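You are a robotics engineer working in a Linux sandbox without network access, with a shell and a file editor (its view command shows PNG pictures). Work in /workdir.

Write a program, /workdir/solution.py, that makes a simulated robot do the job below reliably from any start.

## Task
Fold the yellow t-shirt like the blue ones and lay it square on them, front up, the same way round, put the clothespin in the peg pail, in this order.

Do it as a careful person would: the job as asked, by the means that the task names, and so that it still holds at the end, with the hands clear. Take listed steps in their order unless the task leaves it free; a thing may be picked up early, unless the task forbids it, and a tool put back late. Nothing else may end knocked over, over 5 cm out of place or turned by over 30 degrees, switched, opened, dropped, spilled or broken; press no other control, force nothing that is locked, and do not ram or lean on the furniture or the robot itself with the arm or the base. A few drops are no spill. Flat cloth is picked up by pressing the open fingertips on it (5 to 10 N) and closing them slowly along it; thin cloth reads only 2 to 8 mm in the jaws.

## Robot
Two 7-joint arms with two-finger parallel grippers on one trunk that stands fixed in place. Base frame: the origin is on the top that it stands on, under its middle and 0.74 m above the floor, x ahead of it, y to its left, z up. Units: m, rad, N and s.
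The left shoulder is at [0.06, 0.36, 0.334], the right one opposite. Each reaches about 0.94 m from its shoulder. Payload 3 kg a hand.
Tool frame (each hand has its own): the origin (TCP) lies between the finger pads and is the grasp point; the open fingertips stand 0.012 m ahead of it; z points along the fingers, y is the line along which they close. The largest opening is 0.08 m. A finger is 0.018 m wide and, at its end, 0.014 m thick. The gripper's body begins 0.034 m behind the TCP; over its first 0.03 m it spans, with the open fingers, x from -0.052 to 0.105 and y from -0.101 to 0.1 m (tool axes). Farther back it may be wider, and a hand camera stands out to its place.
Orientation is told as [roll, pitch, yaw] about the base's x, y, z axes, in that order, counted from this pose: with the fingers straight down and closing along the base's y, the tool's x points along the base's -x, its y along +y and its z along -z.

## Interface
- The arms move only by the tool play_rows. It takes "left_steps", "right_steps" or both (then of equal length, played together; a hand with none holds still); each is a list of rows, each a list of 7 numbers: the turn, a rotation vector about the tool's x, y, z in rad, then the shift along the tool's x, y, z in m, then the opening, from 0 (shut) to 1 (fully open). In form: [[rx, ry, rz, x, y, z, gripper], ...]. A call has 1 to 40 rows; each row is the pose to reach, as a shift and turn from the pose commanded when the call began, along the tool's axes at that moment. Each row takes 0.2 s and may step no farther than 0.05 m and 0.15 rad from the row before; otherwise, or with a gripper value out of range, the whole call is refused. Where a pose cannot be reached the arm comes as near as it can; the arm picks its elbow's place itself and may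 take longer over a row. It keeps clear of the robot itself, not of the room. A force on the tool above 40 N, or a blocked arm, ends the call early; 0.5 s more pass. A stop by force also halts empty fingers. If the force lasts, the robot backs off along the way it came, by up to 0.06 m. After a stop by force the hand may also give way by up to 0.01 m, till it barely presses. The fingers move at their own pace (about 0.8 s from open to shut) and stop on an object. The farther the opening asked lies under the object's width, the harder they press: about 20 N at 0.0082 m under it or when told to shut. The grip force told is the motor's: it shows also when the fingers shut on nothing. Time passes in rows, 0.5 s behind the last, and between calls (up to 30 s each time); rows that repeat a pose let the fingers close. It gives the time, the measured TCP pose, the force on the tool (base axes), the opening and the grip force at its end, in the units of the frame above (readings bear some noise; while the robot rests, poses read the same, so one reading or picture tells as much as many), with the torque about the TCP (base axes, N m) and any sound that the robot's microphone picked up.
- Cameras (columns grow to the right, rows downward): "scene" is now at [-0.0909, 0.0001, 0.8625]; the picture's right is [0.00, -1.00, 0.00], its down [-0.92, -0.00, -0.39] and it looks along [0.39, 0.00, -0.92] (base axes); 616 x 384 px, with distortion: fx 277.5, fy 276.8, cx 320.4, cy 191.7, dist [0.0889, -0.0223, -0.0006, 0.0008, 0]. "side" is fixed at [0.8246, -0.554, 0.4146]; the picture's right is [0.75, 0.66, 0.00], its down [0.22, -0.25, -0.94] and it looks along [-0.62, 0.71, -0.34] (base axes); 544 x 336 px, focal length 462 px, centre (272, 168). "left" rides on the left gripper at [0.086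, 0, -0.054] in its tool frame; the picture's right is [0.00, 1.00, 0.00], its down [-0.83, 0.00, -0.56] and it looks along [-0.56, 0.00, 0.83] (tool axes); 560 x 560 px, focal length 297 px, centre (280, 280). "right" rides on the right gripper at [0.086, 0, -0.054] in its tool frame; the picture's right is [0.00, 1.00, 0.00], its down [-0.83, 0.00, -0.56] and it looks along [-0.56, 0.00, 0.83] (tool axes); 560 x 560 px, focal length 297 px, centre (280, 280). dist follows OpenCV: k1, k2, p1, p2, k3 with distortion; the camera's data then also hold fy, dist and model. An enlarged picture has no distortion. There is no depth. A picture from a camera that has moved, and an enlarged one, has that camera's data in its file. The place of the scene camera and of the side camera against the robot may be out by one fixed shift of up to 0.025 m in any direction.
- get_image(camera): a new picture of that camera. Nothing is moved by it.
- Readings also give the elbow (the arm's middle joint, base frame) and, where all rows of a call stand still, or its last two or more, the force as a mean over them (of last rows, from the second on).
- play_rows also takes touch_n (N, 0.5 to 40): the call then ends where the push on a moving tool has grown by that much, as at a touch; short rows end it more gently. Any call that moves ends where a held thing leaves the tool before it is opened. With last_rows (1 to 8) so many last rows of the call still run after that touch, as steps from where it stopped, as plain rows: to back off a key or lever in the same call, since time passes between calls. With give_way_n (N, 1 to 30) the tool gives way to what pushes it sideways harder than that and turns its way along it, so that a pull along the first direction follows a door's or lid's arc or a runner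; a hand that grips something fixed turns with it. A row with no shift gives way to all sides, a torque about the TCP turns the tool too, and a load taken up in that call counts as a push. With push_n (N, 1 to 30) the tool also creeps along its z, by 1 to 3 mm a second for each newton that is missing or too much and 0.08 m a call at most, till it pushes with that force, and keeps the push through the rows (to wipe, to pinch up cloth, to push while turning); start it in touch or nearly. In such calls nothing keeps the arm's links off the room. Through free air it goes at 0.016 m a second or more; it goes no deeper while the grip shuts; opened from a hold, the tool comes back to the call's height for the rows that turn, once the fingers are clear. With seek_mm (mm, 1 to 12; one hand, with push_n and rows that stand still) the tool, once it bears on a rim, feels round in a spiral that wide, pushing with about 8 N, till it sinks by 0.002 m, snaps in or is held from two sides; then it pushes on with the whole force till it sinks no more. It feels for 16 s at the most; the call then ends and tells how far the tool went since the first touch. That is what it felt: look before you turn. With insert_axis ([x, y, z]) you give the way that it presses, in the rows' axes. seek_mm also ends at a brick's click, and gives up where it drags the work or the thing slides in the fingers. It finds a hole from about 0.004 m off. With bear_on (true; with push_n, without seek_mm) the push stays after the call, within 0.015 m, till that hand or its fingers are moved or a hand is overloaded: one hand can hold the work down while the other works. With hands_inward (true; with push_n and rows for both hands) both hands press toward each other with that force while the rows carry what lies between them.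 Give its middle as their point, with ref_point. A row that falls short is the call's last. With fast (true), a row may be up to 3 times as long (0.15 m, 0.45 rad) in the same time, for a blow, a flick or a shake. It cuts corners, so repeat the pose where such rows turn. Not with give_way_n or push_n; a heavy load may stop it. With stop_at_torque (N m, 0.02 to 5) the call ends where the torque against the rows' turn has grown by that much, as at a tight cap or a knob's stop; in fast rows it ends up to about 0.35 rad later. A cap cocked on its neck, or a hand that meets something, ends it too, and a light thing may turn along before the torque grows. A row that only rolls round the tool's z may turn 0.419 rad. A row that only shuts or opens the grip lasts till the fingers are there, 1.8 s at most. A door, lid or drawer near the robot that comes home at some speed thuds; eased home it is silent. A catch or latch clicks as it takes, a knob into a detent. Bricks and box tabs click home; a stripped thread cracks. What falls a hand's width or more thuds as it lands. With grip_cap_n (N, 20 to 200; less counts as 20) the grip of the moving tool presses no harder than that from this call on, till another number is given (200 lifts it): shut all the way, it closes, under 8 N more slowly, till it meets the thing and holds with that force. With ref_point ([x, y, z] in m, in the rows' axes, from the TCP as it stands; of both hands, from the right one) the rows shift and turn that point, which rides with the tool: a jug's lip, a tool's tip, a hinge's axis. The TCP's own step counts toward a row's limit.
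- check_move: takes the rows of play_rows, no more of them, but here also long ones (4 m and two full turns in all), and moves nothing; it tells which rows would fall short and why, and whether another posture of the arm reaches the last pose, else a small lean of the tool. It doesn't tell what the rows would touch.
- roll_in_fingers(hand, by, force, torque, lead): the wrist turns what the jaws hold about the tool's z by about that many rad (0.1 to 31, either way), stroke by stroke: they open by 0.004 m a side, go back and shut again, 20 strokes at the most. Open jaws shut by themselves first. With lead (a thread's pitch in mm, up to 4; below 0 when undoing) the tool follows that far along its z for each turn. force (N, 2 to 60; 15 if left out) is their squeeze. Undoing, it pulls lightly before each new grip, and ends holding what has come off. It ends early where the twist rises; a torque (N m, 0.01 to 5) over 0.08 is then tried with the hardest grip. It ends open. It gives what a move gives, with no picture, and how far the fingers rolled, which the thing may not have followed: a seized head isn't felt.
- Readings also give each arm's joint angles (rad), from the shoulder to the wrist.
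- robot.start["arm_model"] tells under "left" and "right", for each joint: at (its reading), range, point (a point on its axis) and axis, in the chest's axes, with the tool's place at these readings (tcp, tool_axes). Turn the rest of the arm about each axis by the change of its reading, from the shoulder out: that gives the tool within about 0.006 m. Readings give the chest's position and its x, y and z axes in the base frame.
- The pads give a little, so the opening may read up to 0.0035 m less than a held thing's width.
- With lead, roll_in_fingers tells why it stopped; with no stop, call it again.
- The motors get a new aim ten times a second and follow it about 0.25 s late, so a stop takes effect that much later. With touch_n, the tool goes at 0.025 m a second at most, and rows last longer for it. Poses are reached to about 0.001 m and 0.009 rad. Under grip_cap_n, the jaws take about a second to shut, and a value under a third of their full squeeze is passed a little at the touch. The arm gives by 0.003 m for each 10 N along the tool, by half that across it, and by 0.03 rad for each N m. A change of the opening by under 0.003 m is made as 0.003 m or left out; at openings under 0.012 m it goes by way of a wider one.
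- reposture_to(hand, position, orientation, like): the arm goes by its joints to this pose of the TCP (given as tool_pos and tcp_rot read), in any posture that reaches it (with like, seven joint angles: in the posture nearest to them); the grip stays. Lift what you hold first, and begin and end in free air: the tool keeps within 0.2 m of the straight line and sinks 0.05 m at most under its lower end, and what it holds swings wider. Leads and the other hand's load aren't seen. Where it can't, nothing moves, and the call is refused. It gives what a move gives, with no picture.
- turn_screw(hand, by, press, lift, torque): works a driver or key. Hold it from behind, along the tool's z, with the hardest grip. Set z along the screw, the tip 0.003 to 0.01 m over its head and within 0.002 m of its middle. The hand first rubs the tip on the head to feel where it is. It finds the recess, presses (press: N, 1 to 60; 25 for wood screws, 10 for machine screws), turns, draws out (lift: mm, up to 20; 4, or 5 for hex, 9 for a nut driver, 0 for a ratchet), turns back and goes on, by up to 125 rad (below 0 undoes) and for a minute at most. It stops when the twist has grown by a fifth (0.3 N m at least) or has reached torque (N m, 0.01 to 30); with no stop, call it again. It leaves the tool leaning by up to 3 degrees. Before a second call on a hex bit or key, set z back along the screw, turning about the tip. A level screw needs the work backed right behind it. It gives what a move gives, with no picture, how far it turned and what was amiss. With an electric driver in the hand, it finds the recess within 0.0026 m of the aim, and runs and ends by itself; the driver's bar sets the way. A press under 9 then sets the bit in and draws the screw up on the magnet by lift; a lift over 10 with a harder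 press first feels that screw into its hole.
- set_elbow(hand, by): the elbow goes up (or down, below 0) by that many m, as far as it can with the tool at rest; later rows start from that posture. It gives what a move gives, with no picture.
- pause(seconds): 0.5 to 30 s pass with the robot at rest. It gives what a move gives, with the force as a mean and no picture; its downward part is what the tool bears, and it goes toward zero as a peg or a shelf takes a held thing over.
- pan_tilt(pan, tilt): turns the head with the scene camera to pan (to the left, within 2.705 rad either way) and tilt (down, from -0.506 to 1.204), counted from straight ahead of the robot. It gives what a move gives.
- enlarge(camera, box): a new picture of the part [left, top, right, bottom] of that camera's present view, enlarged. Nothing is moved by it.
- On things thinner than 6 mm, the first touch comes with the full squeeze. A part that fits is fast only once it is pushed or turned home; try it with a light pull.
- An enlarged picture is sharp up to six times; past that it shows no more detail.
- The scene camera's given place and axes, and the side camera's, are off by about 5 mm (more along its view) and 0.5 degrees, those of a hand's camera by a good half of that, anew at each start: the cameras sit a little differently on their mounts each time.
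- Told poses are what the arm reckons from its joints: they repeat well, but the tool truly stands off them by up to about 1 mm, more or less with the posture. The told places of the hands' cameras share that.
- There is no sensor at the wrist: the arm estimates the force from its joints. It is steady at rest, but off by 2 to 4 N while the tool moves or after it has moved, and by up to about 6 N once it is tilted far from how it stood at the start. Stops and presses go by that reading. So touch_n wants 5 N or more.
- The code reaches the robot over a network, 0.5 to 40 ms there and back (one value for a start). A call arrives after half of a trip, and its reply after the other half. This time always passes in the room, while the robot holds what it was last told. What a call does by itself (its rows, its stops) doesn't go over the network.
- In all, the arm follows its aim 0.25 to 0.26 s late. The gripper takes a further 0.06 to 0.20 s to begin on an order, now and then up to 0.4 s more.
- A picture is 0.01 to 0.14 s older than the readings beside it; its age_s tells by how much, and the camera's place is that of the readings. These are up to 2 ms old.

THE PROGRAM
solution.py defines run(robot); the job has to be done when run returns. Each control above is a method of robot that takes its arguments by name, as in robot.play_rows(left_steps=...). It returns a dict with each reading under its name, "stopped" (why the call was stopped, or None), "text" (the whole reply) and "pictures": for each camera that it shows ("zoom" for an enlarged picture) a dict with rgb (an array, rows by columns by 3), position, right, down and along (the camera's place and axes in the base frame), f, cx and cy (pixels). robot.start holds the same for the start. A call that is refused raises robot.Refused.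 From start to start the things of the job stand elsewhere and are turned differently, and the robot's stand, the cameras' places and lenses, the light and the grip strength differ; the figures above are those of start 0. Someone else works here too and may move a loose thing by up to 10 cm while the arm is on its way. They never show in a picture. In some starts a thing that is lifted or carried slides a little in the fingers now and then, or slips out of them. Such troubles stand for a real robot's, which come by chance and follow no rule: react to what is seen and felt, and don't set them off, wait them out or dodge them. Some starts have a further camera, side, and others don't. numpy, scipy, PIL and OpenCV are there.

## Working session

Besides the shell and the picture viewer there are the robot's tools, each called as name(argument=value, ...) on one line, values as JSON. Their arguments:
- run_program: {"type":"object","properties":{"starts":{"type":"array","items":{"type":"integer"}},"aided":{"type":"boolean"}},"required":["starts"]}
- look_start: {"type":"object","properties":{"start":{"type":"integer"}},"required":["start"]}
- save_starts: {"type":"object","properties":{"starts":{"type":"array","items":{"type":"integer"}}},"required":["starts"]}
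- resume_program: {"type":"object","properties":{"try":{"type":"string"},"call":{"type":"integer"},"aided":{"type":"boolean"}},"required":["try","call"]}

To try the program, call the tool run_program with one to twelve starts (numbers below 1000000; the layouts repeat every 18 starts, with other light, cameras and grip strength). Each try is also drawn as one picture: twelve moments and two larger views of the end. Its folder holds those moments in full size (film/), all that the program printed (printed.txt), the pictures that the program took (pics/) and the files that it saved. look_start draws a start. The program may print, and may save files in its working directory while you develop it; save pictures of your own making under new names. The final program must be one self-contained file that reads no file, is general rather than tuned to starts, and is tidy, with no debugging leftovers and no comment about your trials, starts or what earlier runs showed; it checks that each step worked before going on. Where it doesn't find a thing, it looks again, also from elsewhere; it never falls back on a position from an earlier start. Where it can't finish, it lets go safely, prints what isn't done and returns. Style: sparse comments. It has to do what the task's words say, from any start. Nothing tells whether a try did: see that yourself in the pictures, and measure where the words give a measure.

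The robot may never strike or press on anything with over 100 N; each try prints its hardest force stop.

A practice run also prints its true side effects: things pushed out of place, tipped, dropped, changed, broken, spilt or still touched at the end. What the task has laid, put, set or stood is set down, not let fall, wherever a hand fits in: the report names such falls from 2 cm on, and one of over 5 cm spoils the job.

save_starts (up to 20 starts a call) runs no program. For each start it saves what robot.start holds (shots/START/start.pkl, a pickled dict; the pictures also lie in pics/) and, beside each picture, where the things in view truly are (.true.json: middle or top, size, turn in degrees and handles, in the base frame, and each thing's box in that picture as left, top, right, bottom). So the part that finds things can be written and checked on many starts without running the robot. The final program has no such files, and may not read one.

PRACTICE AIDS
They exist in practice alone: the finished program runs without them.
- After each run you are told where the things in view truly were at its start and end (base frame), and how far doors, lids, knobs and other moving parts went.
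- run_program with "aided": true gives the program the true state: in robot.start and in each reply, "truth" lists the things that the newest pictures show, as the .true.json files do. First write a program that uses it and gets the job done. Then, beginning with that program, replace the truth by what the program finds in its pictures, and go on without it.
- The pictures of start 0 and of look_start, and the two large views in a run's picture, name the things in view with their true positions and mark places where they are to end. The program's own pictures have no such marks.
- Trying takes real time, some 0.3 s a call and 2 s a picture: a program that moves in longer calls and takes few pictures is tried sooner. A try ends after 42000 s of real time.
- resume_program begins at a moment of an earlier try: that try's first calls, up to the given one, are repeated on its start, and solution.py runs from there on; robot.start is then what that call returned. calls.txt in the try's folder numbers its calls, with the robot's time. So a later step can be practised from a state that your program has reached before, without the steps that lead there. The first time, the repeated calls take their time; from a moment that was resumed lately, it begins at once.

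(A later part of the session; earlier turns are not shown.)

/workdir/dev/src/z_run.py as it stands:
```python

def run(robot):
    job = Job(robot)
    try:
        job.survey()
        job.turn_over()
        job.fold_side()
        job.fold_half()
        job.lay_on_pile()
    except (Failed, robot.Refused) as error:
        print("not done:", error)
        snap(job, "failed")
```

run_program(starts=[0,8,12,3,14,2,15,7], aided=true)

```text
start 0: the program ran to its end; ended at 114 s after 98 calls; force stops 0; side effects: none; picture: runs/010_start0/film.png
truly, at the start (base frame, m): small yellow t-shirt middle [0.354, -0.155, 0.002], its own corners (two of the hem, then the upper outer ends) [[0.604, -0.291, 0.002], [0.563, 0.039, 0.002], [0.209, 0.081, 0.003], [0.272, -0.42, 0.003]], the middle of its top edge [0.153, -0.18, 0.002], 100% lying open; clothespin middle [0.006, 0.215, 0.005], turned -131.0 degrees; peg pail middle [0.199, 0.224, 0.043], turned 154.0 degrees; small folded blue t-shirt middle [0.488, 0.245, 0.031], turned 86.0 degrees; small folded blue t-shirt middle [0.478, 0.246, 0.01], turned 83.0 degrees
truly, at the end (base frame, m): small yellow t-shirt middle [0.534, 0.142, 0.025], its own corners (two of the hem, then the upper outer ends) [[0.315, 0.247, 0.002], [0.46, 0.166, 0.044], [0.626, 0.129, 0.001], [0.632, 0.215, 0.013]], the middle of its top edge [0.678, 0.026, 0.004], 35% lying open; clothespin middle [0.006, 0.215, 0.005], turned -131.0 degrees; peg pail middle [0.199, 0.224, 0.043], turned 154.0 degrees; small folded blue t-shirt middle [0.488, 0.246, 0.031], turned 85.0 degrees; small folded blue t-shirt middle [0.478, 0.246, 0.01], turned 83.0 degrees
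 -0.002, -0.253, -2.199]  err 0.001/0.00 F [-0.0, -2.0, 1.0] op 0.0005 q [0.02, 0.81, 0.99, 1.3, -0.42, 1.29, -1.28] e [0.32, 0.29, 0.52]
    r [0.526, -0.223, 0.311, 0.0, -0.251, 0.944]  err 0.001/0.00 F [0.0, 1.0, -2.0] op 0.0032 q [-0.25, -0.27, 0.48, 2.44, 0.41, 0.79, -0.98] e [0.06, -0.32, 0.66]
-- snap 18 hanging
t=102.4 wall=1690 rows=14 stop=None
    l [0.711, 0.289, 0.492, 0.003, -0.25, -1.649]  err 0.003/0.01 F [-0.0, -2.0, 1.0] op 0.0005 q [-0.67, 0.52, 1.02, 1.21, -0.19, 1.59, -1.38] e [0.26, 0.42, 0.59]
    r [0.704, 0.161, 0.49, -0.003, -0.796, 1.487]  err 0.002/0.01 F [2.0, -1.0, -1.0] op 0.0032 q [0.26, 0.77, 0.61, 0.87, 0.19, 1.04, -0.93] e [0.31, -0.24, 0.51]
-- snap 19 above pile
t=107.3 wall=1787 rows=21 stop=None
    l [0.395, 0.316, 0.148, 0.0, -0.25, -1.66]  err 0.001/0.00 F [1.0, -2.0, 2.0] op 0.0005 q [-0.89, -0.41, 1.06, 2.84, 0.96, 0.76, -2.33] e [0.06, 0.25, 0.64]
    r [0.384, 0.188, 0.147, -0.003, -0.255, 1.486]  err 0.000/0.00 F [3.0, 0.0, -1.0] op 0.0032 q [0.58, 0.48, 0.44, 2.06, -0.18, 0.42, -0.37] e [0.22, -0.22, 0.58]
-- snap 20 laying
t=108.9 wall=1829 rows=5 stop=None
    l [0.32, 0.321, 0.073, -0.002, -0.838, -1.651]  err 0.001/0.00 F [1.0, -2.0, 2.0] op 0.0005 q [-1.03, 0.13, 0.78, 2.89, 1.06, 0.82, -2.89] e [0.16, 0.42, 0.64]
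    r [0.31, 0.194, 0.073, 0.003, -0.246, 1.483]  err 0.001/0.00 F [2.0, -1.0, 0.0] op 0.0032 q [0.77, 0.57, 0.33, 2.14, -0.28, 0.24, -0.18] e [0.21, -0.18, 0.56]
-- snap 21 on pile
t=110.8 wall=1867 rows=5 stop=None
    l [0.35, 0.314, 0.143, -0.007, -0.834, -1.649]  err 0.001/0.00 F [1.0, -3.0, 2.0] op 0.0315 q [-1.05, -0.21, 0.85, 2.86, 1.08, 1.14, -2.74] e [0.11, 0.32, 0.65]
    r [0.339, 0.187, 0.142, 0.003, -0.248, 1.485]  err 0.001/0.00 F [-0.0, -1.0, -2.0] op 0.0322 q [0.63, 0.44, 0.44, 2.14, -0.19, 0.38, -0.3] e [0.2, -0.21, 0.59]
t=113.4 wall=1875 rows=9 stop=None
    l [0.508, 0.402, 0.35, 0.002, 0.0, -1.655]  err 0.001/0.00 F [-1.0, -2.0, 1.0] op 0.0345 q [-1.22, -0.6, 0.99, 2.33, 0.53, 1.22, -2.17] e [0.08, 0.2, 0.62]
    r [0.481, 0.082, 0.35, 0.0, 0.0, 1.489]  err 0.001/0.00 F [-0.0, 0.0, -1.0] op 0.0352 q [0.4, 0.19, 0.44, 1.79, -0.09, 1.18, -0.62] e [0.17, -0.28, 0.63]
-- show 22 laid frame [0.495, 0.242] 355.2 [{'centre': [0.534, 0.142, 0.025], 'corners': [[0.696, 0.178, 0.001], [0.315, 0.247, 0.002], [0.305, 0.16, 0.003], [0.678, 0.026, 0.004]], 'top_z': 0.077, 'lies_open': 0.35, 'neck': [0.678, 0.026, 0.004]}]
## laid length=0.346 width=0.097 off=[0.013, -0.091] turn=-5.951

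start 8: the program ran to its end; ended at 113 s after 98 calls; force stops 0; side effects: none; picture: runs/010_start8/film.png
truly, at the start (base frame, m): small yellow t-shirt middle [0.385, -0.174, 0.002], its own corners (two of the hem, then the upper outer ends) [[0.623, -0.331, 0.002], [0.609, 0.002, 0.002], [0.26, 0.073, 0.003], [0.281, -0.431, 0.003]], the middle of its top edge [0.182, -0.183, 0.002], 100% lying open; clothespin middle [0.126, 0.07, 0.005], turned -74.0 degrees; peg pail middle [0.231, 0.306, 0.043], turned -82.0 degrees; small folded blue t-shirt middle [0.48, 0.317, 0.031], turned 62.0 degrees; small folded blue t-shirt middle [0.471, 0.313, 0.01], turned 59.0 degrees
truly, at the end (base frame, m): small yellow t-shirt middle [0.495, 0.285, 0.062], its own corners (two of the hem, then the upper outer ends) [[0.378, 0.328, 0.052], [0.444, 0.209, 0.001], [0.538, 0.33, 0.07], [0.482, 0.311, 0.043]], the middle of its top edge [0.512, 0.392, 0.043], 25% lying open; clothespin middle [0.126, 0.07, 0.005], turned -74.0 degrees; peg pail middle [0.231, 0.306, 0.043], turned -82.0 degrees; small folded blue t-shirt middle [0.48, 0.317, 0.031], turned 62.0 degrees; small folded blue t-shirt middle [0.471, 0.313, 0.01], turned 59.0 degrees
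11, 0.31, -0.003, -0.25, -2.229]  err 0.001/0.00 F [2.0, -1.0, 0.0] op 0.004 q [-0.99, 0.35, 1.72, 2.19, -0.11, 1.0, -1.44] e [0.18, 0.4, 0.64]
    r [0.37, -0.094, 0.311, -0.002, -0.251, 0.911]  err 0.001/0.00 F [0.0, 1.0, -2.0] op 0.003 q [0.51, -0.53, 0.2, 2.72, 0.23, 0.72, -0.38] e [-0.03, -0.39, 0.65]
-- snap 18 hanging
t=105.5 wall=2363 rows=10 stop=None
    l [0.605, 0.319, 0.277, 0.003, -0.249, -2.072]  err 0.001/0.00 F [2.0, -2.0, 0.0] op 0.004 q [-1.28, 0.54, 1.42, 2.05, -0.33, 1.12, -1.77] e [0.19, 0.5, 0.6]
    r [0.541, 0.202, 0.276, 0.007, -0.244, 1.075]  err 0.002/0.01 F [1.0, -2.0, -0.0] op 0.003 q [0.61, 0.54, 0.3, 1.54, -0.13, 0.84, -0.15] e [0.23, -0.21, 0.56]
-- snap 19 above pile
t=107.7 wall=2429 rows=8 stop=None
    l [0.511, 0.37, 0.147, -0.002, -0.252, -2.063]  err 0.001/0.00 F [2.0, -2.0, 1.0] op 0.004 q [-1.48, 0.54, 1.35, 2.45, -0.46, 0.78, -1.82] e [0.16, 0.53, 0.6]
    r [0.448, 0.253, 0.146, -0.002, -0.251, 1.075]  err 0.001/0.00 F [1.0, -1.0, -1.0] op 0.003 q [0.78, 0.67, 0.25, 1.69, -0.24, 0.56, 0.07] e [0.23, -0.16, 0.53]
-- snap 20 laying
t=109.5 wall=2480 rows=5 stop=None
    l [0.445, 0.406, 0.072, -0.002, -0.251, -2.075]  err 0.000/0.01 F [1.0, 0.0, 1.0] op 0.004 q [-1.48, 0.55, 1.13, 2.62, -0.63, 0.58, -1.86] e [0.15, 0.55, 0.59]
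    r [0.383, 0.288, 0.072, -0.002, -0.25, 1.075]  err 0.001/0.00 F [-1.0, -1.0, -0.0] op 0.003 q [0.93, 0.8, 0.18, 1.66, -0.3, 0.45, 0.23] e [0.22, -0.12, 0.5]
-- snap 21 on pile
t=111.3 wall=2523 rows=5 stop=None
    l [0.424, 0.418, 0.142, -0.002, -0.25, -2.068]  err 0.001/0.01 F [4.0, 1.0, 2.0] op 0.0318 q [-1.99, 0.51, 1.65, 2.69, -0.5, 0.75, -1.94] e [0.08, 0.53, 0.61]
    r [0.36, 0.3, 0.142, -0.003, -0.251, 1.073]  err 0.001/0.00 F [-1.0, -1.0, -3.0] op 0.032 q [0.95, 0.67, 0.21, 1.69, -0.28, 0.55, 0.25] e [0.2, -0.14, 0.53]
t=113.1 wall=2528 rows=6 stop=None
    l [0.555, 0.451, 0.35, -0.004, -0.002, -2.068]  err 0.001/0.00 F [0.0, -1.0, 2.0] op 0.0348 q [-2.01, 0.44, 1.95, 2.17, -0.44, 1.19, -1.92] e [0.08, 0.49, 0.63]
    r [0.402, 0.17, 0.35, 0.0, -0.007, 1.073]  err 0.001/0.01 F [1.0, 1.0, -2.0] op 0.035 q [0.74, 0.25, 0.29, 1.71, -0.08, 1.19, -0.03] e [0.16, -0.24, 0.62]
-- show 22 laid frame [0.479, 0.312] 331.5 [{'centre': [0.495, 0.285, 0.062], 'corners': [[0.581, 0.369, 0.056], [0.43, 0.418, 0.057], [0.363, 0.273, 0.039], [0.485, 0.161, 0.002]], 'top_z': 0.109, 'lies_open': 0.25, 'neck': [0.512, 0.392, 0.043]}]
## laid length=0.202 width=0.215 off=[0.011, -0.015] turn=5.530

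start 12: the program ran to its end; ended at 127 s after 98 calls; force stops 0; side effects: none; picture: runs/010_start12/film.png
truly, at the start (base frame, m): small yellow t-shirt middle [0.36, -0.099, 0.002], its own corners (two of the hem, then the upper outer ends) [[0.632, -0.183, 0.002], [0.527, 0.133, 0.002], [0.178, 0.105, 0.002], [0.33, -0.374, 0.003]], the middle of its top edge [0.168, -0.162, 0.002], 100% lying open; clothespin middle [0.074, 0.193, 0.005], turned -140.0 degrees; peg pail middle [0.232, 0.315, 0.043], turned 10.0 degrees; small folded blue t-shirt middle [0.49, 0.344, 0.031], turned 79.0 degrees; small folded blue t-shirt middle [0.48, 0.346, 0.01], turned 76.0 degrees
truly, at the end (base frame, m): small yellow t-shirt middle [0.527, 0.285, 0.046], its own corners (two of the hem, then the upper outer ends) [[0.529, 0.139, 0.013], [0.486, 0.174, 0.015], [0.541, 0.332, 0.043], [0.538, 0.273, 0.062]], the middle of its top edge [0.403, 0.359, 0.046], 34% lying open; clothespin middle [0.074, 0.193, 0.005], turned -140.0 degrees; peg pail middle [0.232, 0.315, 0.043], turned 10.0 degrees; small folded blue t-shirt middle [0.49, 0.344, 0.031], turned 79.0 degrees; small folded blue t-shirt middle [0.48, 0.346, 0.01], turned 76.0 degrees
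.31, -0.003, -0.249, -2.313]  err 0.001/0.00 F [-1.0, 0.0, -2.0] op 0.0067 q [-0.75, -0.04, 1.39, 2.14, 0.33, 1.07, -1.84] e [0.12, 0.3, 0.65]
    r [0.366, -0.093, 0.31, 0.0, -0.253, 0.827]  err 0.001/0.00 F [0.0, -0.0, -2.0] op 0.0041 q [0.68, -0.53, 0.03, 2.73, 0.07, 0.69, -0.17] e [-0.01, -0.41, 0.65]
-- snap 18 hanging
t=113.3 wall=2462 rows=12 stop=None
    l [0.615, 0.382, 0.277, -0.002, -0.251, -1.777]  err 0.001/0.00 F [2.0, -1.0, 0.0] op 0.0062 q [-0.97, 0.19, 0.9, 2.06, 0.1, 1.04, -1.91] e [0.18, 0.42, 0.63]
    r [0.585, 0.248, 0.275, 0.005, -0.246, 1.365]  err 0.002/0.00 F [-0.0, -1.0, -1.0] op 0.0041 q [0.79, 0.79, 0.07, 1.09, 0.09, 1.05, -0.57] e [0.25, -0.16, 0.5]
-- snap 19 above pile
t=116.3 wall=2537 rows=8 stop=None
    l [0.512, 0.406, 0.146, 0.005, -0.249, -1.78]  err 0.002/0.00 F [3.0, 1.0, 1.0] op 0.0062 q [-1.08, 0.16, 0.91, 2.49, 0.18, 0.65, -2.1] e [0.16, 0.42, 0.64]
    r [0.483, 0.271, 0.147, -0.003, -0.248, 1.367]  err 0.001/0.00 F [1.0, -0.0, -0.0] op 0.0041 q [0.9, 0.76, 0.09, 1.5, 0.06, 0.66, -0.46] e [0.23, -0.14, 0.51]
-- snap 20 laying
t=118.0 wall=2581 rows=5 stop=None
    l [0.438, 0.42, 0.072, -0.002, -0.255, -1.778]  err 0.000/0.00 F [2.0, -0.0, 0.0] op 0.0062 q [-1.12, 0.25, 0.84, 2.7, 0.09, 0.39, -2.14] e [0.17, 0.45, 0.63]
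    r [0.41, 0.285, 0.072, -0.005, -0.25, 1.367]  err 0.000/0.00 F [1.0, -0.0, 2.0] op 0.0041 q [1.02, 0.82, 0.06, 1.61, 0.06, 0.47, -0.37] e [0.21, -0.11, 0.49]
-- snap 21 on pile
t=124.7 wall=2688 rows=5 stop=None
    l [0.414, 0.425, 0.142, -0.002, -0.253, -1.778]  err 0.001/0.00 F [0.0, 1.0, -1.0] op 0.0322 q [-1.24, -0.21, 1.05, 2.74, 0.65, 0.73, -2.53] e [0.12, 0.31, 0.65]
    r [0.386, 0.29, 0.142, -0.002, -0.257, 1.365]  err 0.000/0.01 F [0.0, -1.0, -2.0] op 0.0322 q [1.04, 0.66, 0.07, 1.68, 0.05, 0.55, -0.32] e [0.19, -0.13, 0.53]
t=126.4 wall=2693 rows=6 stop=None
    l [0.527, 0.494, 0.351, 0.002, 0.004, -1.777]  err 0.001/0.00 F [-0.0, -1.0, -0.0] op 0.0352 q [-1.38, -0.4, 1.0, 2.23, 0.36, 1.15, -2.34] e [0.11, 0.27, 0.64]
    r [0.462, 0.182, 0.35, 0.001, 0.0, 1.367]  err 0.001/0.00 F [0.0, 0.0, -1.0] op 0.0352 q [0.92, 0.39, 0.01, 1.49, 0.0, 1.26, -0.44] e [0.18, -0.2, 0.6]
-- show 22 laid frame [0.495, 0.338] 348.2 [{'centre': [0.527, 0.285, 0.046], 'corners': [[0.637, 0.198, 0.007], [0.56, 0.402, 0.049], [0.397, 0.414, 0.043], [0.566, 0.109, 0.004]], 'top_z': 0.087, 'lies_open': 0.34, 'neck': [0.403, 0.359, 0.046]}]
## laid length=0.234 width=0.216 off=[0.017, -0.03] turn=-8.251

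start 3: the program ran to its end; ended at 116 s after 98 calls; force stops 0; side effects: none; picture: runs/010_start3/film.png
truly, at the start (base frame, m): small yellow t-shirt middle [0.374, -0.154, 0.002], its own corners (two of the hem, then the upper outer ends) [[0.576, -0.355, 0.002], [0.629, -0.027, 0.002], [0.301, 0.113, 0.003], [0.22, -0.385, 0.003]], the middle of its top edge [0.174, -0.122, 0.002], 100% lying open; clothespin middle [0.002, 0.194, 0.005], turned 46.0 degrees; peg pail middle [0.248, 0.344, 0.043], turned 65.0 degrees; small folded blue t-shirt middle [0.515, 0.28, 0.031], turned 81.0 degrees; small folded blue t-shirt middle [0.505, 0.284, 0.01], turned 79.0 degrees
truly, at the end (base frame, m): small yellow t-shirt middle [0.454, -0.045, 0.007], its own corners (two of the hem, then the upper outer ends) [[0.253, 0.061, 0.022], [0.272, 0.087, 0.009], [0.52, -0.151, 0.016], [0.557, -0.073, 0.02]], the middle of its top edge [0.61, -0.166, 0.002], 48% lying open; clothespin middle [0.002, 0.194, 0.005], turned 46.0 degrees; peg pail middle [0.242, 0.343, 0.043], turned 68.0 degrees; small folded blue t-shirt middle [0.515, 0.28, 0.031], turned 81.0 degrees; small folded blue t-shirt middle [0.505, 0.284, 0.01], turned 79.0 degrees
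ne
    l [0.591, -0.061, 0.31, -0.003, -0.252, -2.188]  err 0.001/0.01 F [-0.0, 1.0, 2.0] op 0.0 q [-0.22, 0.71, 1.1, 1.55, -0.4, 1.22, -1.3] e [0.3, 0.34, 0.55]
    r [0.515, -0.166, 0.31, 0.0, -0.252, 0.948]  err 0.001/0.00 F [-3.0, -0.0, 2.0] op 0.0 q [1.2, -0.33, -0.82, 2.45, -0.16, 0.71, -0.45] e [0.1, -0.43, 0.65]
-- snap 18 hanging
t=104.2 wall=1680 rows=12 stop=None
    l [0.742, 0.305, 0.492, 0.005, -0.251, -1.737]  err 0.000/0.00 F [0.0, 0.0, 0.0] op 0.0 q [-0.52, 0.7, 1.0, 0.91, -0.34, 1.74, -1.46] e [0.3, 0.42, 0.55]
    r [0.721, 0.18, 0.491, 0.002, -0.845, 1.408]  err 0.002/0.00 F [-1.0, 1.0, 3.0] op 0.0 q [0.78, 0.92, -0.59, 0.59, 1.17, 1.22, -1.03] e [0.3, -0.19, 0.47]
-- snap 19 above pile
t=109.1 wall=1696 rows=21 stop=None
    l [0.425, 0.356, 0.147, 0.0, -0.253, -1.726]  err 0.001/0.01 F [0.0, 1.0, 1.0] op 0.0 q [-2.08, 0.36, 1.9, 2.8, -0.19, 0.55, -1.7] e [0.09, 0.47, 0.64]
    r [0.406, 0.23, 0.147, -0.004, -0.253, 1.405]  err 0.001/0.00 F [-3.0, 0.0, 2.0] op 0.0 q [1.73, 0.74, -0.78, 1.81, 0.92, 0.71, -0.95] e [0.08, -0.1, 0.53]
-- snap 20 laying
t=110.8 wall=1703 rows=5 stop=None
    l [0.352, 0.368, 0.072, -0.001, -0.339, -1.736]  err 0.000/0.00 F [0.0, 2.0, 2.0] op 0.0 q [-1.79, 0.33, 1.44, 2.97, -0.12, 0.29, -1.95] e [0.12, 0.49, 0.63]
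    r [0.331, 0.242, 0.073, 0.006, -0.253, 1.408]  err 0.001/0.01 F [-1.0, -1.0, 2.0] op 0.0 q [1.79, 0.81, -0.67, 1.87, 1.05, 0.56, -0.96] e [0.05, -0.08, 0.51]
-- snap 21 on pile
t=113.9 wall=1716 rows=5 stop=None
    l [0.365, 0.375, 0.142, -0.005, -0.337, -1.735]  err 0.001/0.00 F [1.0, 1.0, 2.0] op 0.0321 q [-1.19, -0.52, 1.13, 2.86, 1.03, 0.98, -2.68] e [0.08, 0.21, 0.62]
    r [0.344, 0.248, 0.142, 0.007, -0.252, 1.41]  err 0.000/0.00 F [-3.0, 0.0, 0.0] op 0.0321 q [1.84, 0.71, -0.77, 1.87, 0.92, 0.66, -0.87] e [0.05, -0.1, 0.54]
t=116.1 wall=1722 rows=8 stop=None
    l [0.545, 0.435, 0.35, 0.002, -0.004, -1.732]  err 0.001/0.00 F [-0.0, 1.0, 0.0] op 0.035 q [-1.5, -0.58, 1.18, 2.2, 0.57, 1.24, -2.32] e [0.13, 0.21, 0.62]
    r [0.494, 0.118, 0.351, -0.005, -0.002, 1.408]  err 0.001/0.00 F [-2.0, -1.0, 2.0] op 0.035 q [1.72, 0.52, -1.1, 1.62, 0.48, 1.3, -0.86] e [0.1, -0.16, 0.59]
-- show 22 laid frame [0.52, 0.276] 350.7 [{'centre': [0.454, -0.045, 0.007], 'corners': [[0.654, -0.092, 0.016], [0.315, 0.152, 0.007], [0.22, 0.018, 0.002], [0.591, -0.217, 0.002]], 'top_z': 0.03, 'lies_open': 0.48, 'neck': [0.61, -0.166, 0.002]}]
## laid length=0.256 width=0.132 off=[-0.079, -0.262] turn=12.928

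start 14: the program ran to its end; ended at 121 s after 98 calls; force stops 0; side effects: none; picture: runs/010_start14/film.png
truly, at the start (base frame, m): small yellow t-shirt middle [0.366, -0.149, 0.002], its own corners (two of the hem, then the upper outer ends) [[0.604, -0.307, 0.002], [0.591, 0.026, 0.002], [0.242, 0.098, 0.003], [0.261, -0.406, 0.003]], the middle of its top edge [0.163, -0.157, 0.002], 100% lying open; clothespin middle [0.197, 0.093, 0.005], turned -135.0 degrees; peg pail middle [0.249, 0.316, 0.043], turned -100.0 degrees; small folded blue t-shirt middle [0.488, 0.251, 0.031], turned 93.0 degrees; small folded blue t-shirt middle [0.477, 0.246, 0.01], turned 90.0 degrees
truly, at the end (base frame, m): small yellow t-shirt middle [0.495, 0.244, 0.055], its own corners (two of the hem, then the upper outer ends) [[0.405, 0.208, 0.053], [0.416, 0.261, 0.049], [0.443, 0.181, 0.057], [0.493, 0.24, 0.052]], the middle of its top edge [0.395, 0.236, 0.044], 26% lying open; clothespin middle [0.197, 0.093, 0.005], turned -135.0 degrees; peg pail middle [0.249, 0.316, 0.043], turned -100.0 degrees; small folded blue t-shirt middle [0.488, 0.251, 0.031], turned 93.0 degrees; small folded blue t-shirt middle [0.477, 0.246, 0.01], turned 90.0 degrees
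-0.248, -2.069]  err 0.001/0.00 F [-2.0, 0.0, 0.0] op 0.007 q [-1.29, 0.48, 2.01, 2.37, -0.24, 0.94, -1.18] e [0.16, 0.45, 0.63]
    r [0.349, -0.084, 0.31, 0.003, -0.249, 1.074]  err 0.001/0.00 F [-0.0, -1.0, -2.0] op 0.0054 q [0.39, -0.58, 0.36, 2.73, 0.42, 0.77, -0.63] e [-0.05, -0.37, 0.64]
-- snap 18 hanging
t=108.1 wall=2206 rows=10 stop=None
    l [0.596, 0.322, 0.28, -0.005, -0.253, -1.519]  err 0.002/0.01 F [-2.0, 0.0, 1.0] op 0.0067 q [-1.48, 0.5, 1.57, 2.19, -0.31, 0.94, -1.25] e [0.16, 0.5, 0.61]
    r [0.603, 0.18, 0.283, 0.0, -0.253, 1.609]  err 0.001/0.01 F [-0.0, 1.0, -2.0] op 0.0053 q [0.47, 0.69, 0.39, 1.3, -0.06, 1.03, -0.83] e [0.28, -0.21, 0.53]
-- snap 19 above pile
t=110.3 wall=2303 rows=8 stop=None
    l [0.486, 0.316, 0.147, 0.007, -0.251, -1.531]  err 0.001/0.01 F [-1.0, -0.0, 0.0] op 0.0067 q [-1.57, 0.47, 1.49, 2.64, -0.45, 0.51, -1.22] e [0.14, 0.51, 0.61]
    r [0.492, 0.172, 0.147, 0.0, -0.251, 1.623]  err 0.002/0.01 F [-0.0, -1.0, -2.0] op 0.0053 q [0.5, 0.61, 0.4, 1.82, -0.08, 0.58, -0.75] e [0.26, -0.22, 0.55]
-- snap 20 laying
t=112.1 wall=2369 rows=5 stop=None
    l [0.411, 0.313, 0.073, -0.001, -0.251, -1.522]  err 0.001/0.00 F [-1.0, -0.0, 2.0] op 0.0067 q [-1.33, 0.39, 1.14, 2.84, -0.57, 0.2, -1.18] e [0.17, 0.49, 0.61]
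    r [0.417, 0.172, 0.073, -0.002, -0.251, 1.621]  err 0.001/0.00 F [0.0, -0.0, 0.0] op 0.0054 q [0.6, 0.65, 0.36, 2.0, -0.13, 0.34, -0.64] e [0.25, -0.19, 0.54]
-- snap 21 on pile
t=118.7 wall=2531 rows=5 stop=None
    l [0.39, 0.311, 0.142, -0.001, -0.251, -1.522]  err 0.001/0.00 F [-2.0, 0.0, 1.0] op 0.0318 q [-2.05, 0.53, 1.86, 2.92, -0.58, 0.48, -1.13] e [0.07, 0.52, 0.62]
    r [0.397, 0.17, 0.142, -0.002, -0.251, 1.613]  err 0.001/0.01 F [-0.0, -1.0, -0.0] op 0.0323 q [0.56, 0.47, 0.42, 2.08, -0.07, 0.43, -0.62] e [0.22, -0.22, 0.58]
t=120.5 wall=2536 rows=6 stop=None
    l [0.482, 0.405, 0.35, -0.005, -0.002, -1.524]  err 0.001/0.00 F [-2.0, 0.0, 1.0] op 0.0347 q [-2.21, 0.65, 2.24, 2.4, -0.53, 1.24, -1.19] e [0.02, 0.52, 0.62]
    r [0.496, 0.087, 0.351, -0.004, 0.0, 1.622]  err 0.001/0.01 F [-0.0, -0.0, -2.0] op 0.0354 q [0.44, 0.23, 0.39, 1.74, -0.1, 1.19, -0.76] e [0.18, -0.27, 0.62]
-- show 22 laid frame [0.489, 0.246] 2.6 [{'centre': [0.495, 0.244, 0.055], 'corners': [[0.595, 0.16, 0.066], [0.593, 0.333, 0.055], [0.389, 0.32, 0.061], [0.393, 0.155, 0.066]], 'top_z': 0.076, 'lies_open': 0.26, 'neck': [0.395, 0.236, 0.044]}]
## laid length=0.212 width=0.189 off=[0.001, -0.002] turn=-3.380

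start 2: the program ran to its end; ended at 109 s after 98 calls; force stops 0; side effects: none; picture: runs/010_start2/film.png
truly, at the start (base frame, m): small yellow t-shirt middle [0.318, 0.097, 0.002], its own corners (two of the hem, then the upper outer ends) [[0.352, -0.187, 0.002], [0.597, 0.038, 0.002], [0.427, 0.351, 0.003], [0.055, 0.011, 0.003]], the middle of its top edge [0.181, 0.246, 0.002], 100% lying open; clothespin middle [0.26, 0.461, 0.005], turned 21.0 degrees; peg pail middle [0.48, 0.533, 0.043], turned 44.0 degrees; small folded blue t-shirt middle [0.659, 0.339, 0.031], turned 59.0 degrees; small folded blue t-shirt middle [0.643, 0.337, 0.01], turned 56.0 degrees
truly, at the end (base frame, m): small yellow t-shirt middle [0.712, 0.337, 0.051], its own corners (two of the hem, then the upper outer ends) [[0.664, 0.309, 0.043], [0.865, 0.413, 0.009], [0.706, 0.312, 0.056], [0.678, 0.395, 0.059]], the middle of its top edge [0.592, 0.391, 0.043], 32% lying open; clothespin middle [0.26, 0.461, 0.005], turned 21.0 degrees; peg pail middle [0.48, 0.533, 0.043], turned 44.0 degrees; small folded blue t-shirt middle [0.659, 0.339, 0.031], turned 59.0 degrees; small folded blue t-shirt middle [0.643, 0.337, 0.01], turned 56.0 degrees
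0.043, 0.31, 0.001, -0.246, -0.785]  err 0.000/0.00 F [2.0, -2.0, 0.0] op 0.0047 q [0.61, -0.42, 0.2, 2.63, 0.12, 0.68, -0.07] e [0.01, 0.38, 0.66]
    r [0.464, -0.055, 0.31, -0.002, -0.25, 2.356]  err 0.001/0.00 F [-0.0, 1.0, -1.0] op 0.0043 q [-0.02, -0.08, 0.58, 2.2, 0.33, 1.09, -1.96] e [0.1, -0.32, 0.66]
-- snap 18 hanging
t=100.7 wall=1989 rows=14 stop=None
    l [0.793, 0.335, 0.282, 0.005, -0.253, -2.119]  err 0.003/0.00 F [0.0, -1.0, 0.0] op 0.0046 q [0.16, 0.79, -0.31, 1.02, 0.43, 1.51, -2.26] e [0.34, 0.34, 0.5]
    r [0.718, 0.219, 0.283, -0.001, -0.539, 1.037]  err 0.002/0.01 F [0.0, -0.0, 0.0] op 0.0036 q [0.58, 0.98, 0.23, 0.88, -0.0, 0.78, -0.37] e [0.31, -0.18, 0.44]
-- snap 19 above pile
t=103.0 wall=2105 rows=8 stop=None
    l [0.696, 0.394, 0.148, 0.0, -0.246, -2.115]  err 0.001/0.00 F [2.0, -1.0, 0.0] op 0.0046 q [0.2, 0.6, -0.35, 1.72, 0.45, 1.06, -2.49] e [0.3, 0.34, 0.55]
    r [0.625, 0.276, 0.146, 0.002, -0.316, 1.026]  err 0.001/0.00 F [0.0, 1.0, -0.0] op 0.0036 q [0.76, 1.12, 0.15, 0.88, -0.09, 0.84, -0.18] e [0.28, -0.13, 0.4]
-- snap 20 laying
t=104.7 wall=2197 rows=5 stop=None
    l [0.632, 0.432, 0.073, -0.005, -0.253, -2.112]  err 0.001/0.00 F [2.0, -1.0, 1.0] op 0.0046 q [0.17, 0.6, -0.35, 1.95, 0.52, 0.86, -2.64] e [0.3, 0.35, 0.55]
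    r [0.561, 0.313, 0.072, -0.006, -0.281, 1.024]  err 0.001/0.01 F [2.0, 0.0, 1.0] op 0.0036 q [0.86, 1.21, 0.12, 0.9, -0.12, 0.76, -0.06] e [0.26, -0.11, 0.37]
-- snap 21 on pile
t=106.8 wall=2273 rows=5 stop=None
    l [0.61, 0.446, 0.142, -0.007, -0.253, -2.109]  err 0.001/0.00 F [2.0, -0.0, -0.0] op 0.0316 q [0.18, 0.41, -0.39, 2.04, 0.42, 0.94, -2.6] e [0.26, 0.36, 0.59]
    r [0.54, 0.327, 0.142, -0.004, -0.281, 1.026]  err 0.001/0.00 F [0.0, -0.0, -0.0] op 0.0316 q [0.89, 1.07, 0.12, 0.97, -0.12, 0.83, -0.02] e [0.25, -0.11, 0.41]
t=108.8 wall=2282 rows=6 stop=None
    l [0.74, 0.468, 0.351, 0.002, 0.0, -2.122]  err 0.001/0.01 F [2.0, -1.0, 1.0] op 0.0346 q [0.19, 0.47, -0.45, 1.41, 0.21, 1.3, -2.4] e [0.27, 0.36, 0.58]
    r [0.575, 0.195, 0.35, -0.002, -0.002, 1.028]  err 0.001/0.00 F [1.0, 1.0, -0.0] op 0.0346 q [0.76, 0.78, 0.13, 0.86, -0.09, 1.5, -0.17] e [0.26, -0.16, 0.5]
-- show 22 laid frame [0.66, 0.335] 328.9 [{'centre': [0.712, 0.337, 0.051], 'corners': [[0.821, 0.302, 0.032], [0.858, 0.426, 0.006], [0.615, 0.45, 0.06], [0.544, 0.312, 0.051]], 'top_z': 0.093, 'lies_open': 0.32, 'neck': [0.592, 0.391, 0.043]}]
## laid length=0.233 width=0.193 off=[0.019, 0.009] turn=1.158

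start 15: the program ran to its end; ended at 125 s after 98 calls; force stops 0; side effects: none; picture: runs/010_start15/film.png
truly, at the start (base frame, m): small yellow t-shirt middle [0.326, 0.093, 0.002], its own corners (two of the hem, then the upper outer ends) [[0.36, -0.19, 0.002], [0.605, 0.035, 0.002], [0.435, 0.348, 0.003], [0.063, 0.007, 0.003]], the middle of its top edge [0.189, 0.243, 0.002], 100% lying open; clothespin middle [0.335, 0.507, 0.005], turned 33.0 degrees; peg pail middle [0.478, 0.486, 0.043], turned 132.0 degrees; small folded blue t-shirt middle [0.67, 0.3, 0.031], turned 40.0 degrees; small folded blue t-shirt middle [0.664, 0.308, 0.01], turned 38.0 degrees
truly, at the end (base frame, m): small yellow t-shirt middle [0.67, 0.264, 0.058], its own corners (two of the hem, then the upper outer ends) [[0.591, 0.313, 0.043], [0.627, 0.199, 0.017], [0.672, 0.294, 0.043], [0.708, 0.337, 0.047]], the middle of its top edge [0.61, 0.354, 0.044], 26% lying open; clothespin middle [0.335, 0.507, 0.005], turned 33.0 degrees; peg pail middle [0.478, 0.486, 0.043], turned 132.0 degrees; small folded blue t-shirt middle [0.67, 0.3, 0.031], turned 40.0 degrees; small folded blue t-shirt middle [0.664, 0.308, 0.01], turned 38.0 degrees
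, 0.31, -0.005, -0.253, -0.873]  err 0.001/0.00 F [0.0, 0.0, -2.0] op 0.0039 q [0.4, -0.52, 0.38, 2.69, 0.34, 0.71, -0.35] e [-0.03, 0.37, 0.65]
    r [0.446, -0.035, 0.311, 0.0, -0.253, 2.267]  err 0.001/0.00 F [-0.0, -0.0, -2.0] op 0.0042 q [-0.02, -0.11, 0.63, 2.24, 0.37, 1.05, -1.86] e [0.09, -0.31, 0.66]
-- snap 18 hanging
t=117.1 wall=2507 rows=16 stop=None
    l [0.788, 0.259, 0.271, 0.004, -0.25, -2.44]  err 0.001/0.00 F [1.0, -0.0, -3.0] op 0.0037 q [0.1, 0.84, -0.03, 0.94, 0.2, 1.54, -2.38] e [0.35, 0.33, 0.48]
    r [0.686, 0.171, 0.269, -0.002, -0.246, 0.705]  err 0.002/0.00 F [0.0, 1.0, -1.0] op 0.004 q [0.56, 0.88, 0.26, 0.99, -0.23, 1.05, 0.09] e [0.3, -0.19, 0.48]
-- snap 19 above pile
t=119.5 wall=2576 rows=8 stop=None
    l [0.724, 0.335, 0.147, -0.003, -0.25, -2.435]  err 0.001/0.00 F [1.0, -0.0, -2.0] op 0.0037 q [0.03, 0.67, -0.04, 1.55, 0.2, 1.13, -2.54] e [0.32, 0.36, 0.53]
    r [0.623, 0.249, 0.147, -0.002, -0.248, 0.707]  err 0.001/0.00 F [-0.0, -0.0, -2.0] op 0.004 q [0.7, 1.04, 0.22, 1.0, -0.28, 0.87, 0.24] e [0.29, -0.14, 0.42]
-- snap 20 laying
t=121.2 wall=2625 rows=5 stop=None
    l [0.676, 0.39, 0.072, -0.002, -0.25, -2.436]  err 0.001/0.00 F [1.0, -1.0, -1.0] op 0.0037 q [-0.02, 0.67, -0.07, 1.77, 0.23, 0.92, -2.67] e [0.32, 0.37, 0.53]
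    r [0.575, 0.305, 0.073, 0.0, -0.279, 0.704]  err 0.002/0.00 F [1.0, -0.0, -1.0] op 0.004 q [0.83, 1.23, 0.19, 0.86, -0.31, 0.8, 0.35] e [0.27, -0.11, 0.36]
-- snap 21 on pile
t=123.2 wall=2668 rows=5 stop=None
    l [0.658, 0.409, 0.142, -0.003, -0.25, -2.435]  err 0.001/0.00 F [0.0, -0.0, -0.0] op 0.0317 q [-0.05, 0.51, -0.08, 1.84, 0.2, 1.02, -2.68] e [0.28, 0.38, 0.57]
    r [0.557, 0.323, 0.142, 0.002, -0.285, 0.697]  err 0.001/0.01 F [0.0, -1.0, -0.0] op 0.0321 q [0.86, 1.12, 0.19, 0.88, -0.3, 0.89, 0.38] e [0.26, -0.11, 0.4]
t=125.1 wall=2671 rows=6 stop=None
    l [0.791, 0.399, 0.35, -0.002, 0.0, -2.436]  err 0.001/0.00 F [1.0, 0.0, 1.0] op 0.0347 q [0.02, 0.63, -0.12, 1.12, 0.07, 1.4, -2.52] e [0.31, 0.36, 0.54]
    r [0.548, 0.192, 0.35, -0.002, 0.0, 0.707]  err 0.001/0.00 F [0.0, -0.0, -0.0] op 0.0351 q [0.68, 0.66, 0.26, 1.08, -0.16, 1.42, 0.21] e [0.25, -0.18, 0.53]
-- show 22 laid frame [0.669, 0.296] 310.3 [{'centre': [0.67, 0.264, 0.058], 'corners': [[0.785, 0.269, 0.066], [0.672, 0.414, 0.046], [0.543, 0.316, 0.046], [0.644, 0.143, 0.029]], 'top_z': 0.094, 'lies_open': 0.26, 'neck': [0.61, 0.354, 0.044]}]
## laid length=0.218 width=0.192 off=[0.011, -0.011] turn=-7.441

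start 7: the program ran to its end; ended at 131 s after 98 calls; force stops 0; side effects: none; picture: runs/010_start7/film.png
truly, at the start (base frame, m): small yellow t-shirt middle [0.339, 0.109, 0.002], its own corners (two of the hem, then the upper outer ends) [[0.408, -0.168, 0.002], [0.623, 0.086, 0.002], [0.414, 0.375, 0.003], [0.089, -0.01, 0.003]], the middle of its top edge [0.184, 0.24, 0.002], 100% lying open; clothespin middle [0.219, 0.595, 0.005], turned 127.0 degrees; peg pail middle [0.41, 0.525, 0.043], turned -109.0 degrees; small folded blue t-shirt middle [0.703, 0.369, 0.031], turned 57.0 degrees; small folded blue t-shirt middle [0.687, 0.368, 0.01], turned 54.0 degrees
truly, at the end (base frame, m): small yellow t-shirt middle [0.695, 0.333, 0.059], its own corners (two of the hem, then the upper outer ends) [[0.629, 0.335, 0.049], [0.664, 0.227, 0.002], [0.745, 0.394, 0.051], [0.675, 0.304, 0.043]], the middle of its top edge [0.604, 0.437, 0.035], 28% lying open; clothespin middle [0.219, 0.595, 0.005], turned 127.0 degrees; peg pail middle [0.41, 0.525, 0.043], turned -109.0 degrees; small folded blue t-shirt middle [0.703, 0.369, 0.031], turned 57.0 degrees; small folded blue t-shirt middle [0.687, 0.368, 0.01], turned 54.0 degrees
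2, -0.253, -0.88]  err 0.001/0.00 F [-1.0, -2.0, -1.0] op 0.0053 q [-0.11, -0.7, 0.83, 2.65, 0.75, 0.88, -0.69] e [-0.09, 0.28, 0.61]
    r [0.457, -0.033, 0.311, 0.003, -0.251, 2.26]  err 0.001/0.00 F [2.0, 0.0, 1.0] op 0.0058 q [-0.01, -0.08, 0.61, 2.2, 0.34, 1.05, -1.84] e [0.1, -0.31, 0.65]
-- snap 18 hanging
t=120.5 wall=2605 rows=21 stop=None
    l [0.822, 0.368, 0.267, 0.005, -0.251, -2.149]  err 0.002/0.01 F [-1.0, -0.0, -2.0] op 0.005 q [-0.22, 1.08, 0.45, 0.58, -0.18, 1.66, -2.12] e [0.37, 0.39, 0.42]
    r [0.747, 0.252, 0.269, 0.0, -0.857, 0.988]  err 0.002/0.01 F [0.0, -1.0, -2.0] op 0.0055 q [0.63, 1.12, 0.2, 0.8, 0.22, 0.42, -0.51] e [0.31, -0.16, 0.4]
-- snap 19 above pile
t=123.5 wall=2674 rows=8 stop=None
    l [0.746, 0.42, 0.148, -0.005, -0.248, -2.164]  err 0.002/0.01 F [-1.0, 0.0, -2.0] op 0.005 q [-0.4, 0.76, 0.36, 1.44, -0.07, 1.14, -2.25] e [0.32, 0.44, 0.51]
    r [0.667, 0.303, 0.145, -0.003, -0.707, 0.988]  err 0.002/0.00 F [1.0, 1.0, -1.0] op 0.0055 q [0.79, 1.22, 0.07, 0.88, 0.16, 0.36, -0.32] e [0.28, -0.13, 0.37]
-- snap 20 laying
t=125.5 wall=2729 rows=5 stop=None
    l [0.682, 0.461, 0.072, -0.002, -0.248, -2.148]  err 0.001/0.01 F [-0.0, 0.0, -0.0] op 0.005 q [-0.5, 0.72, 0.34, 1.74, -0.06, 0.89, -2.33] e [0.31, 0.46, 0.52]
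    r [0.604, 0.346, 0.072, 0.007, -0.804, 0.979]  err 0.001/0.01 F [1.0, 0.0, -0.0] op 0.0058 q [0.9, 1.35, 0.05, 0.87, 0.16, 0.12, -0.25] e [0.26, -0.1, 0.32]
-- snap 21 on pile
t=128.1 wall=2776 rows=5 stop=None
    l [0.66, 0.476, 0.141, -0.002, -0.248, -2.148]  err 0.001/0.00 F [0.0, -0.0, -1.0] op 0.0322 q [-0.56, 0.55, 0.37, 1.82, -0.03, 0.98, -2.36] e [0.27, 0.46, 0.56]
    r [0.583, 0.361, 0.143, 0.007, -0.803, 0.979]  err 0.002/0.00 F [0.0, -1.0, -1.0] op 0.0317 q [0.95, 1.16, 0.0, 1.04, 0.17, 0.14, -0.18] e [0.25, -0.1, 0.38]
t=130.5 wall=2782 rows=8 stop=None
    l [0.752, 0.46, 0.35, 0.005, -0.007, -2.157]  err 0.001/0.01 F [0.0, -1.0, -1.0] op 0.035 q [-0.41, 0.5, 0.36, 1.35, -0.17, 1.32, -2.21] e [0.27, 0.42, 0.57]
    r [0.576, 0.193, 0.351, -0.002, -0.004, 0.988]  err 0.001/0.00 F [1.0, 1.0, -1.0] op 0.0348 q [0.86, 0.77, -0.08, 0.88, 0.06, 1.49, -0.19] e [0.25, -0.15, 0.5]
-- show 22 laid frame [0.701, 0.365] 326.5 [{'centre': [0.695, 0.333, 0.059], 'corners': [[0.715, 0.206, 0.011], [0.787, 0.362, 0.062], [0.665, 0.494, 0.047], [0.559, 0.367, 0.043]], 'top_z': 0.117, 'lies_open': 0.28, 'neck': [0.604, 0.437, 0.035]}]
## laid length=0.228 width=0.192 off=[-0.013, -0.014] turn=-10.831
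```

```bash
cd /workdir; ls; ls dev dev/src runs | head -100; wc -l dev/src/*; cat dev/mk.sh
```

```text
dev
pics
runs
shots
solution.py
start0
dev:
cam.py
colors.py
e1.py
e2.py
e3.py
e4.py
e5.py
e6.py
lib0.py
mk.sh
mock.py
sheet.py
src
t_chroma.py
t_pile.py
t_plan.py
t_see.py

dev/src:
a_base.py
b_see.py
c_plan.py
d_arms.py
e_fold.py
y_debug.py
z_run.py

runs:
002_start7
003_start0
004_start0
005_start0
006_start0
007_start0
008_start0
009_start0
009_start15
010_start0
010_start12
010_start14
010_start15
010_start2
010_start3
010_start7
010_start8
   49 dev/src/a_base.py
  194 dev/src/b_see.py
   67 dev/src/c_plan.py
  148 dev/src/d_arms.py
  190 dev/src/e_fold.py
   52 dev/src/y_debug.py
   12 dev/src/z_run.py
  712 total
#!/bin/bash
cd /workdir/dev; cat src/[a-x]_*.py src/y_debug.py ${1:-src/z_run.py} > ../solution.py
```

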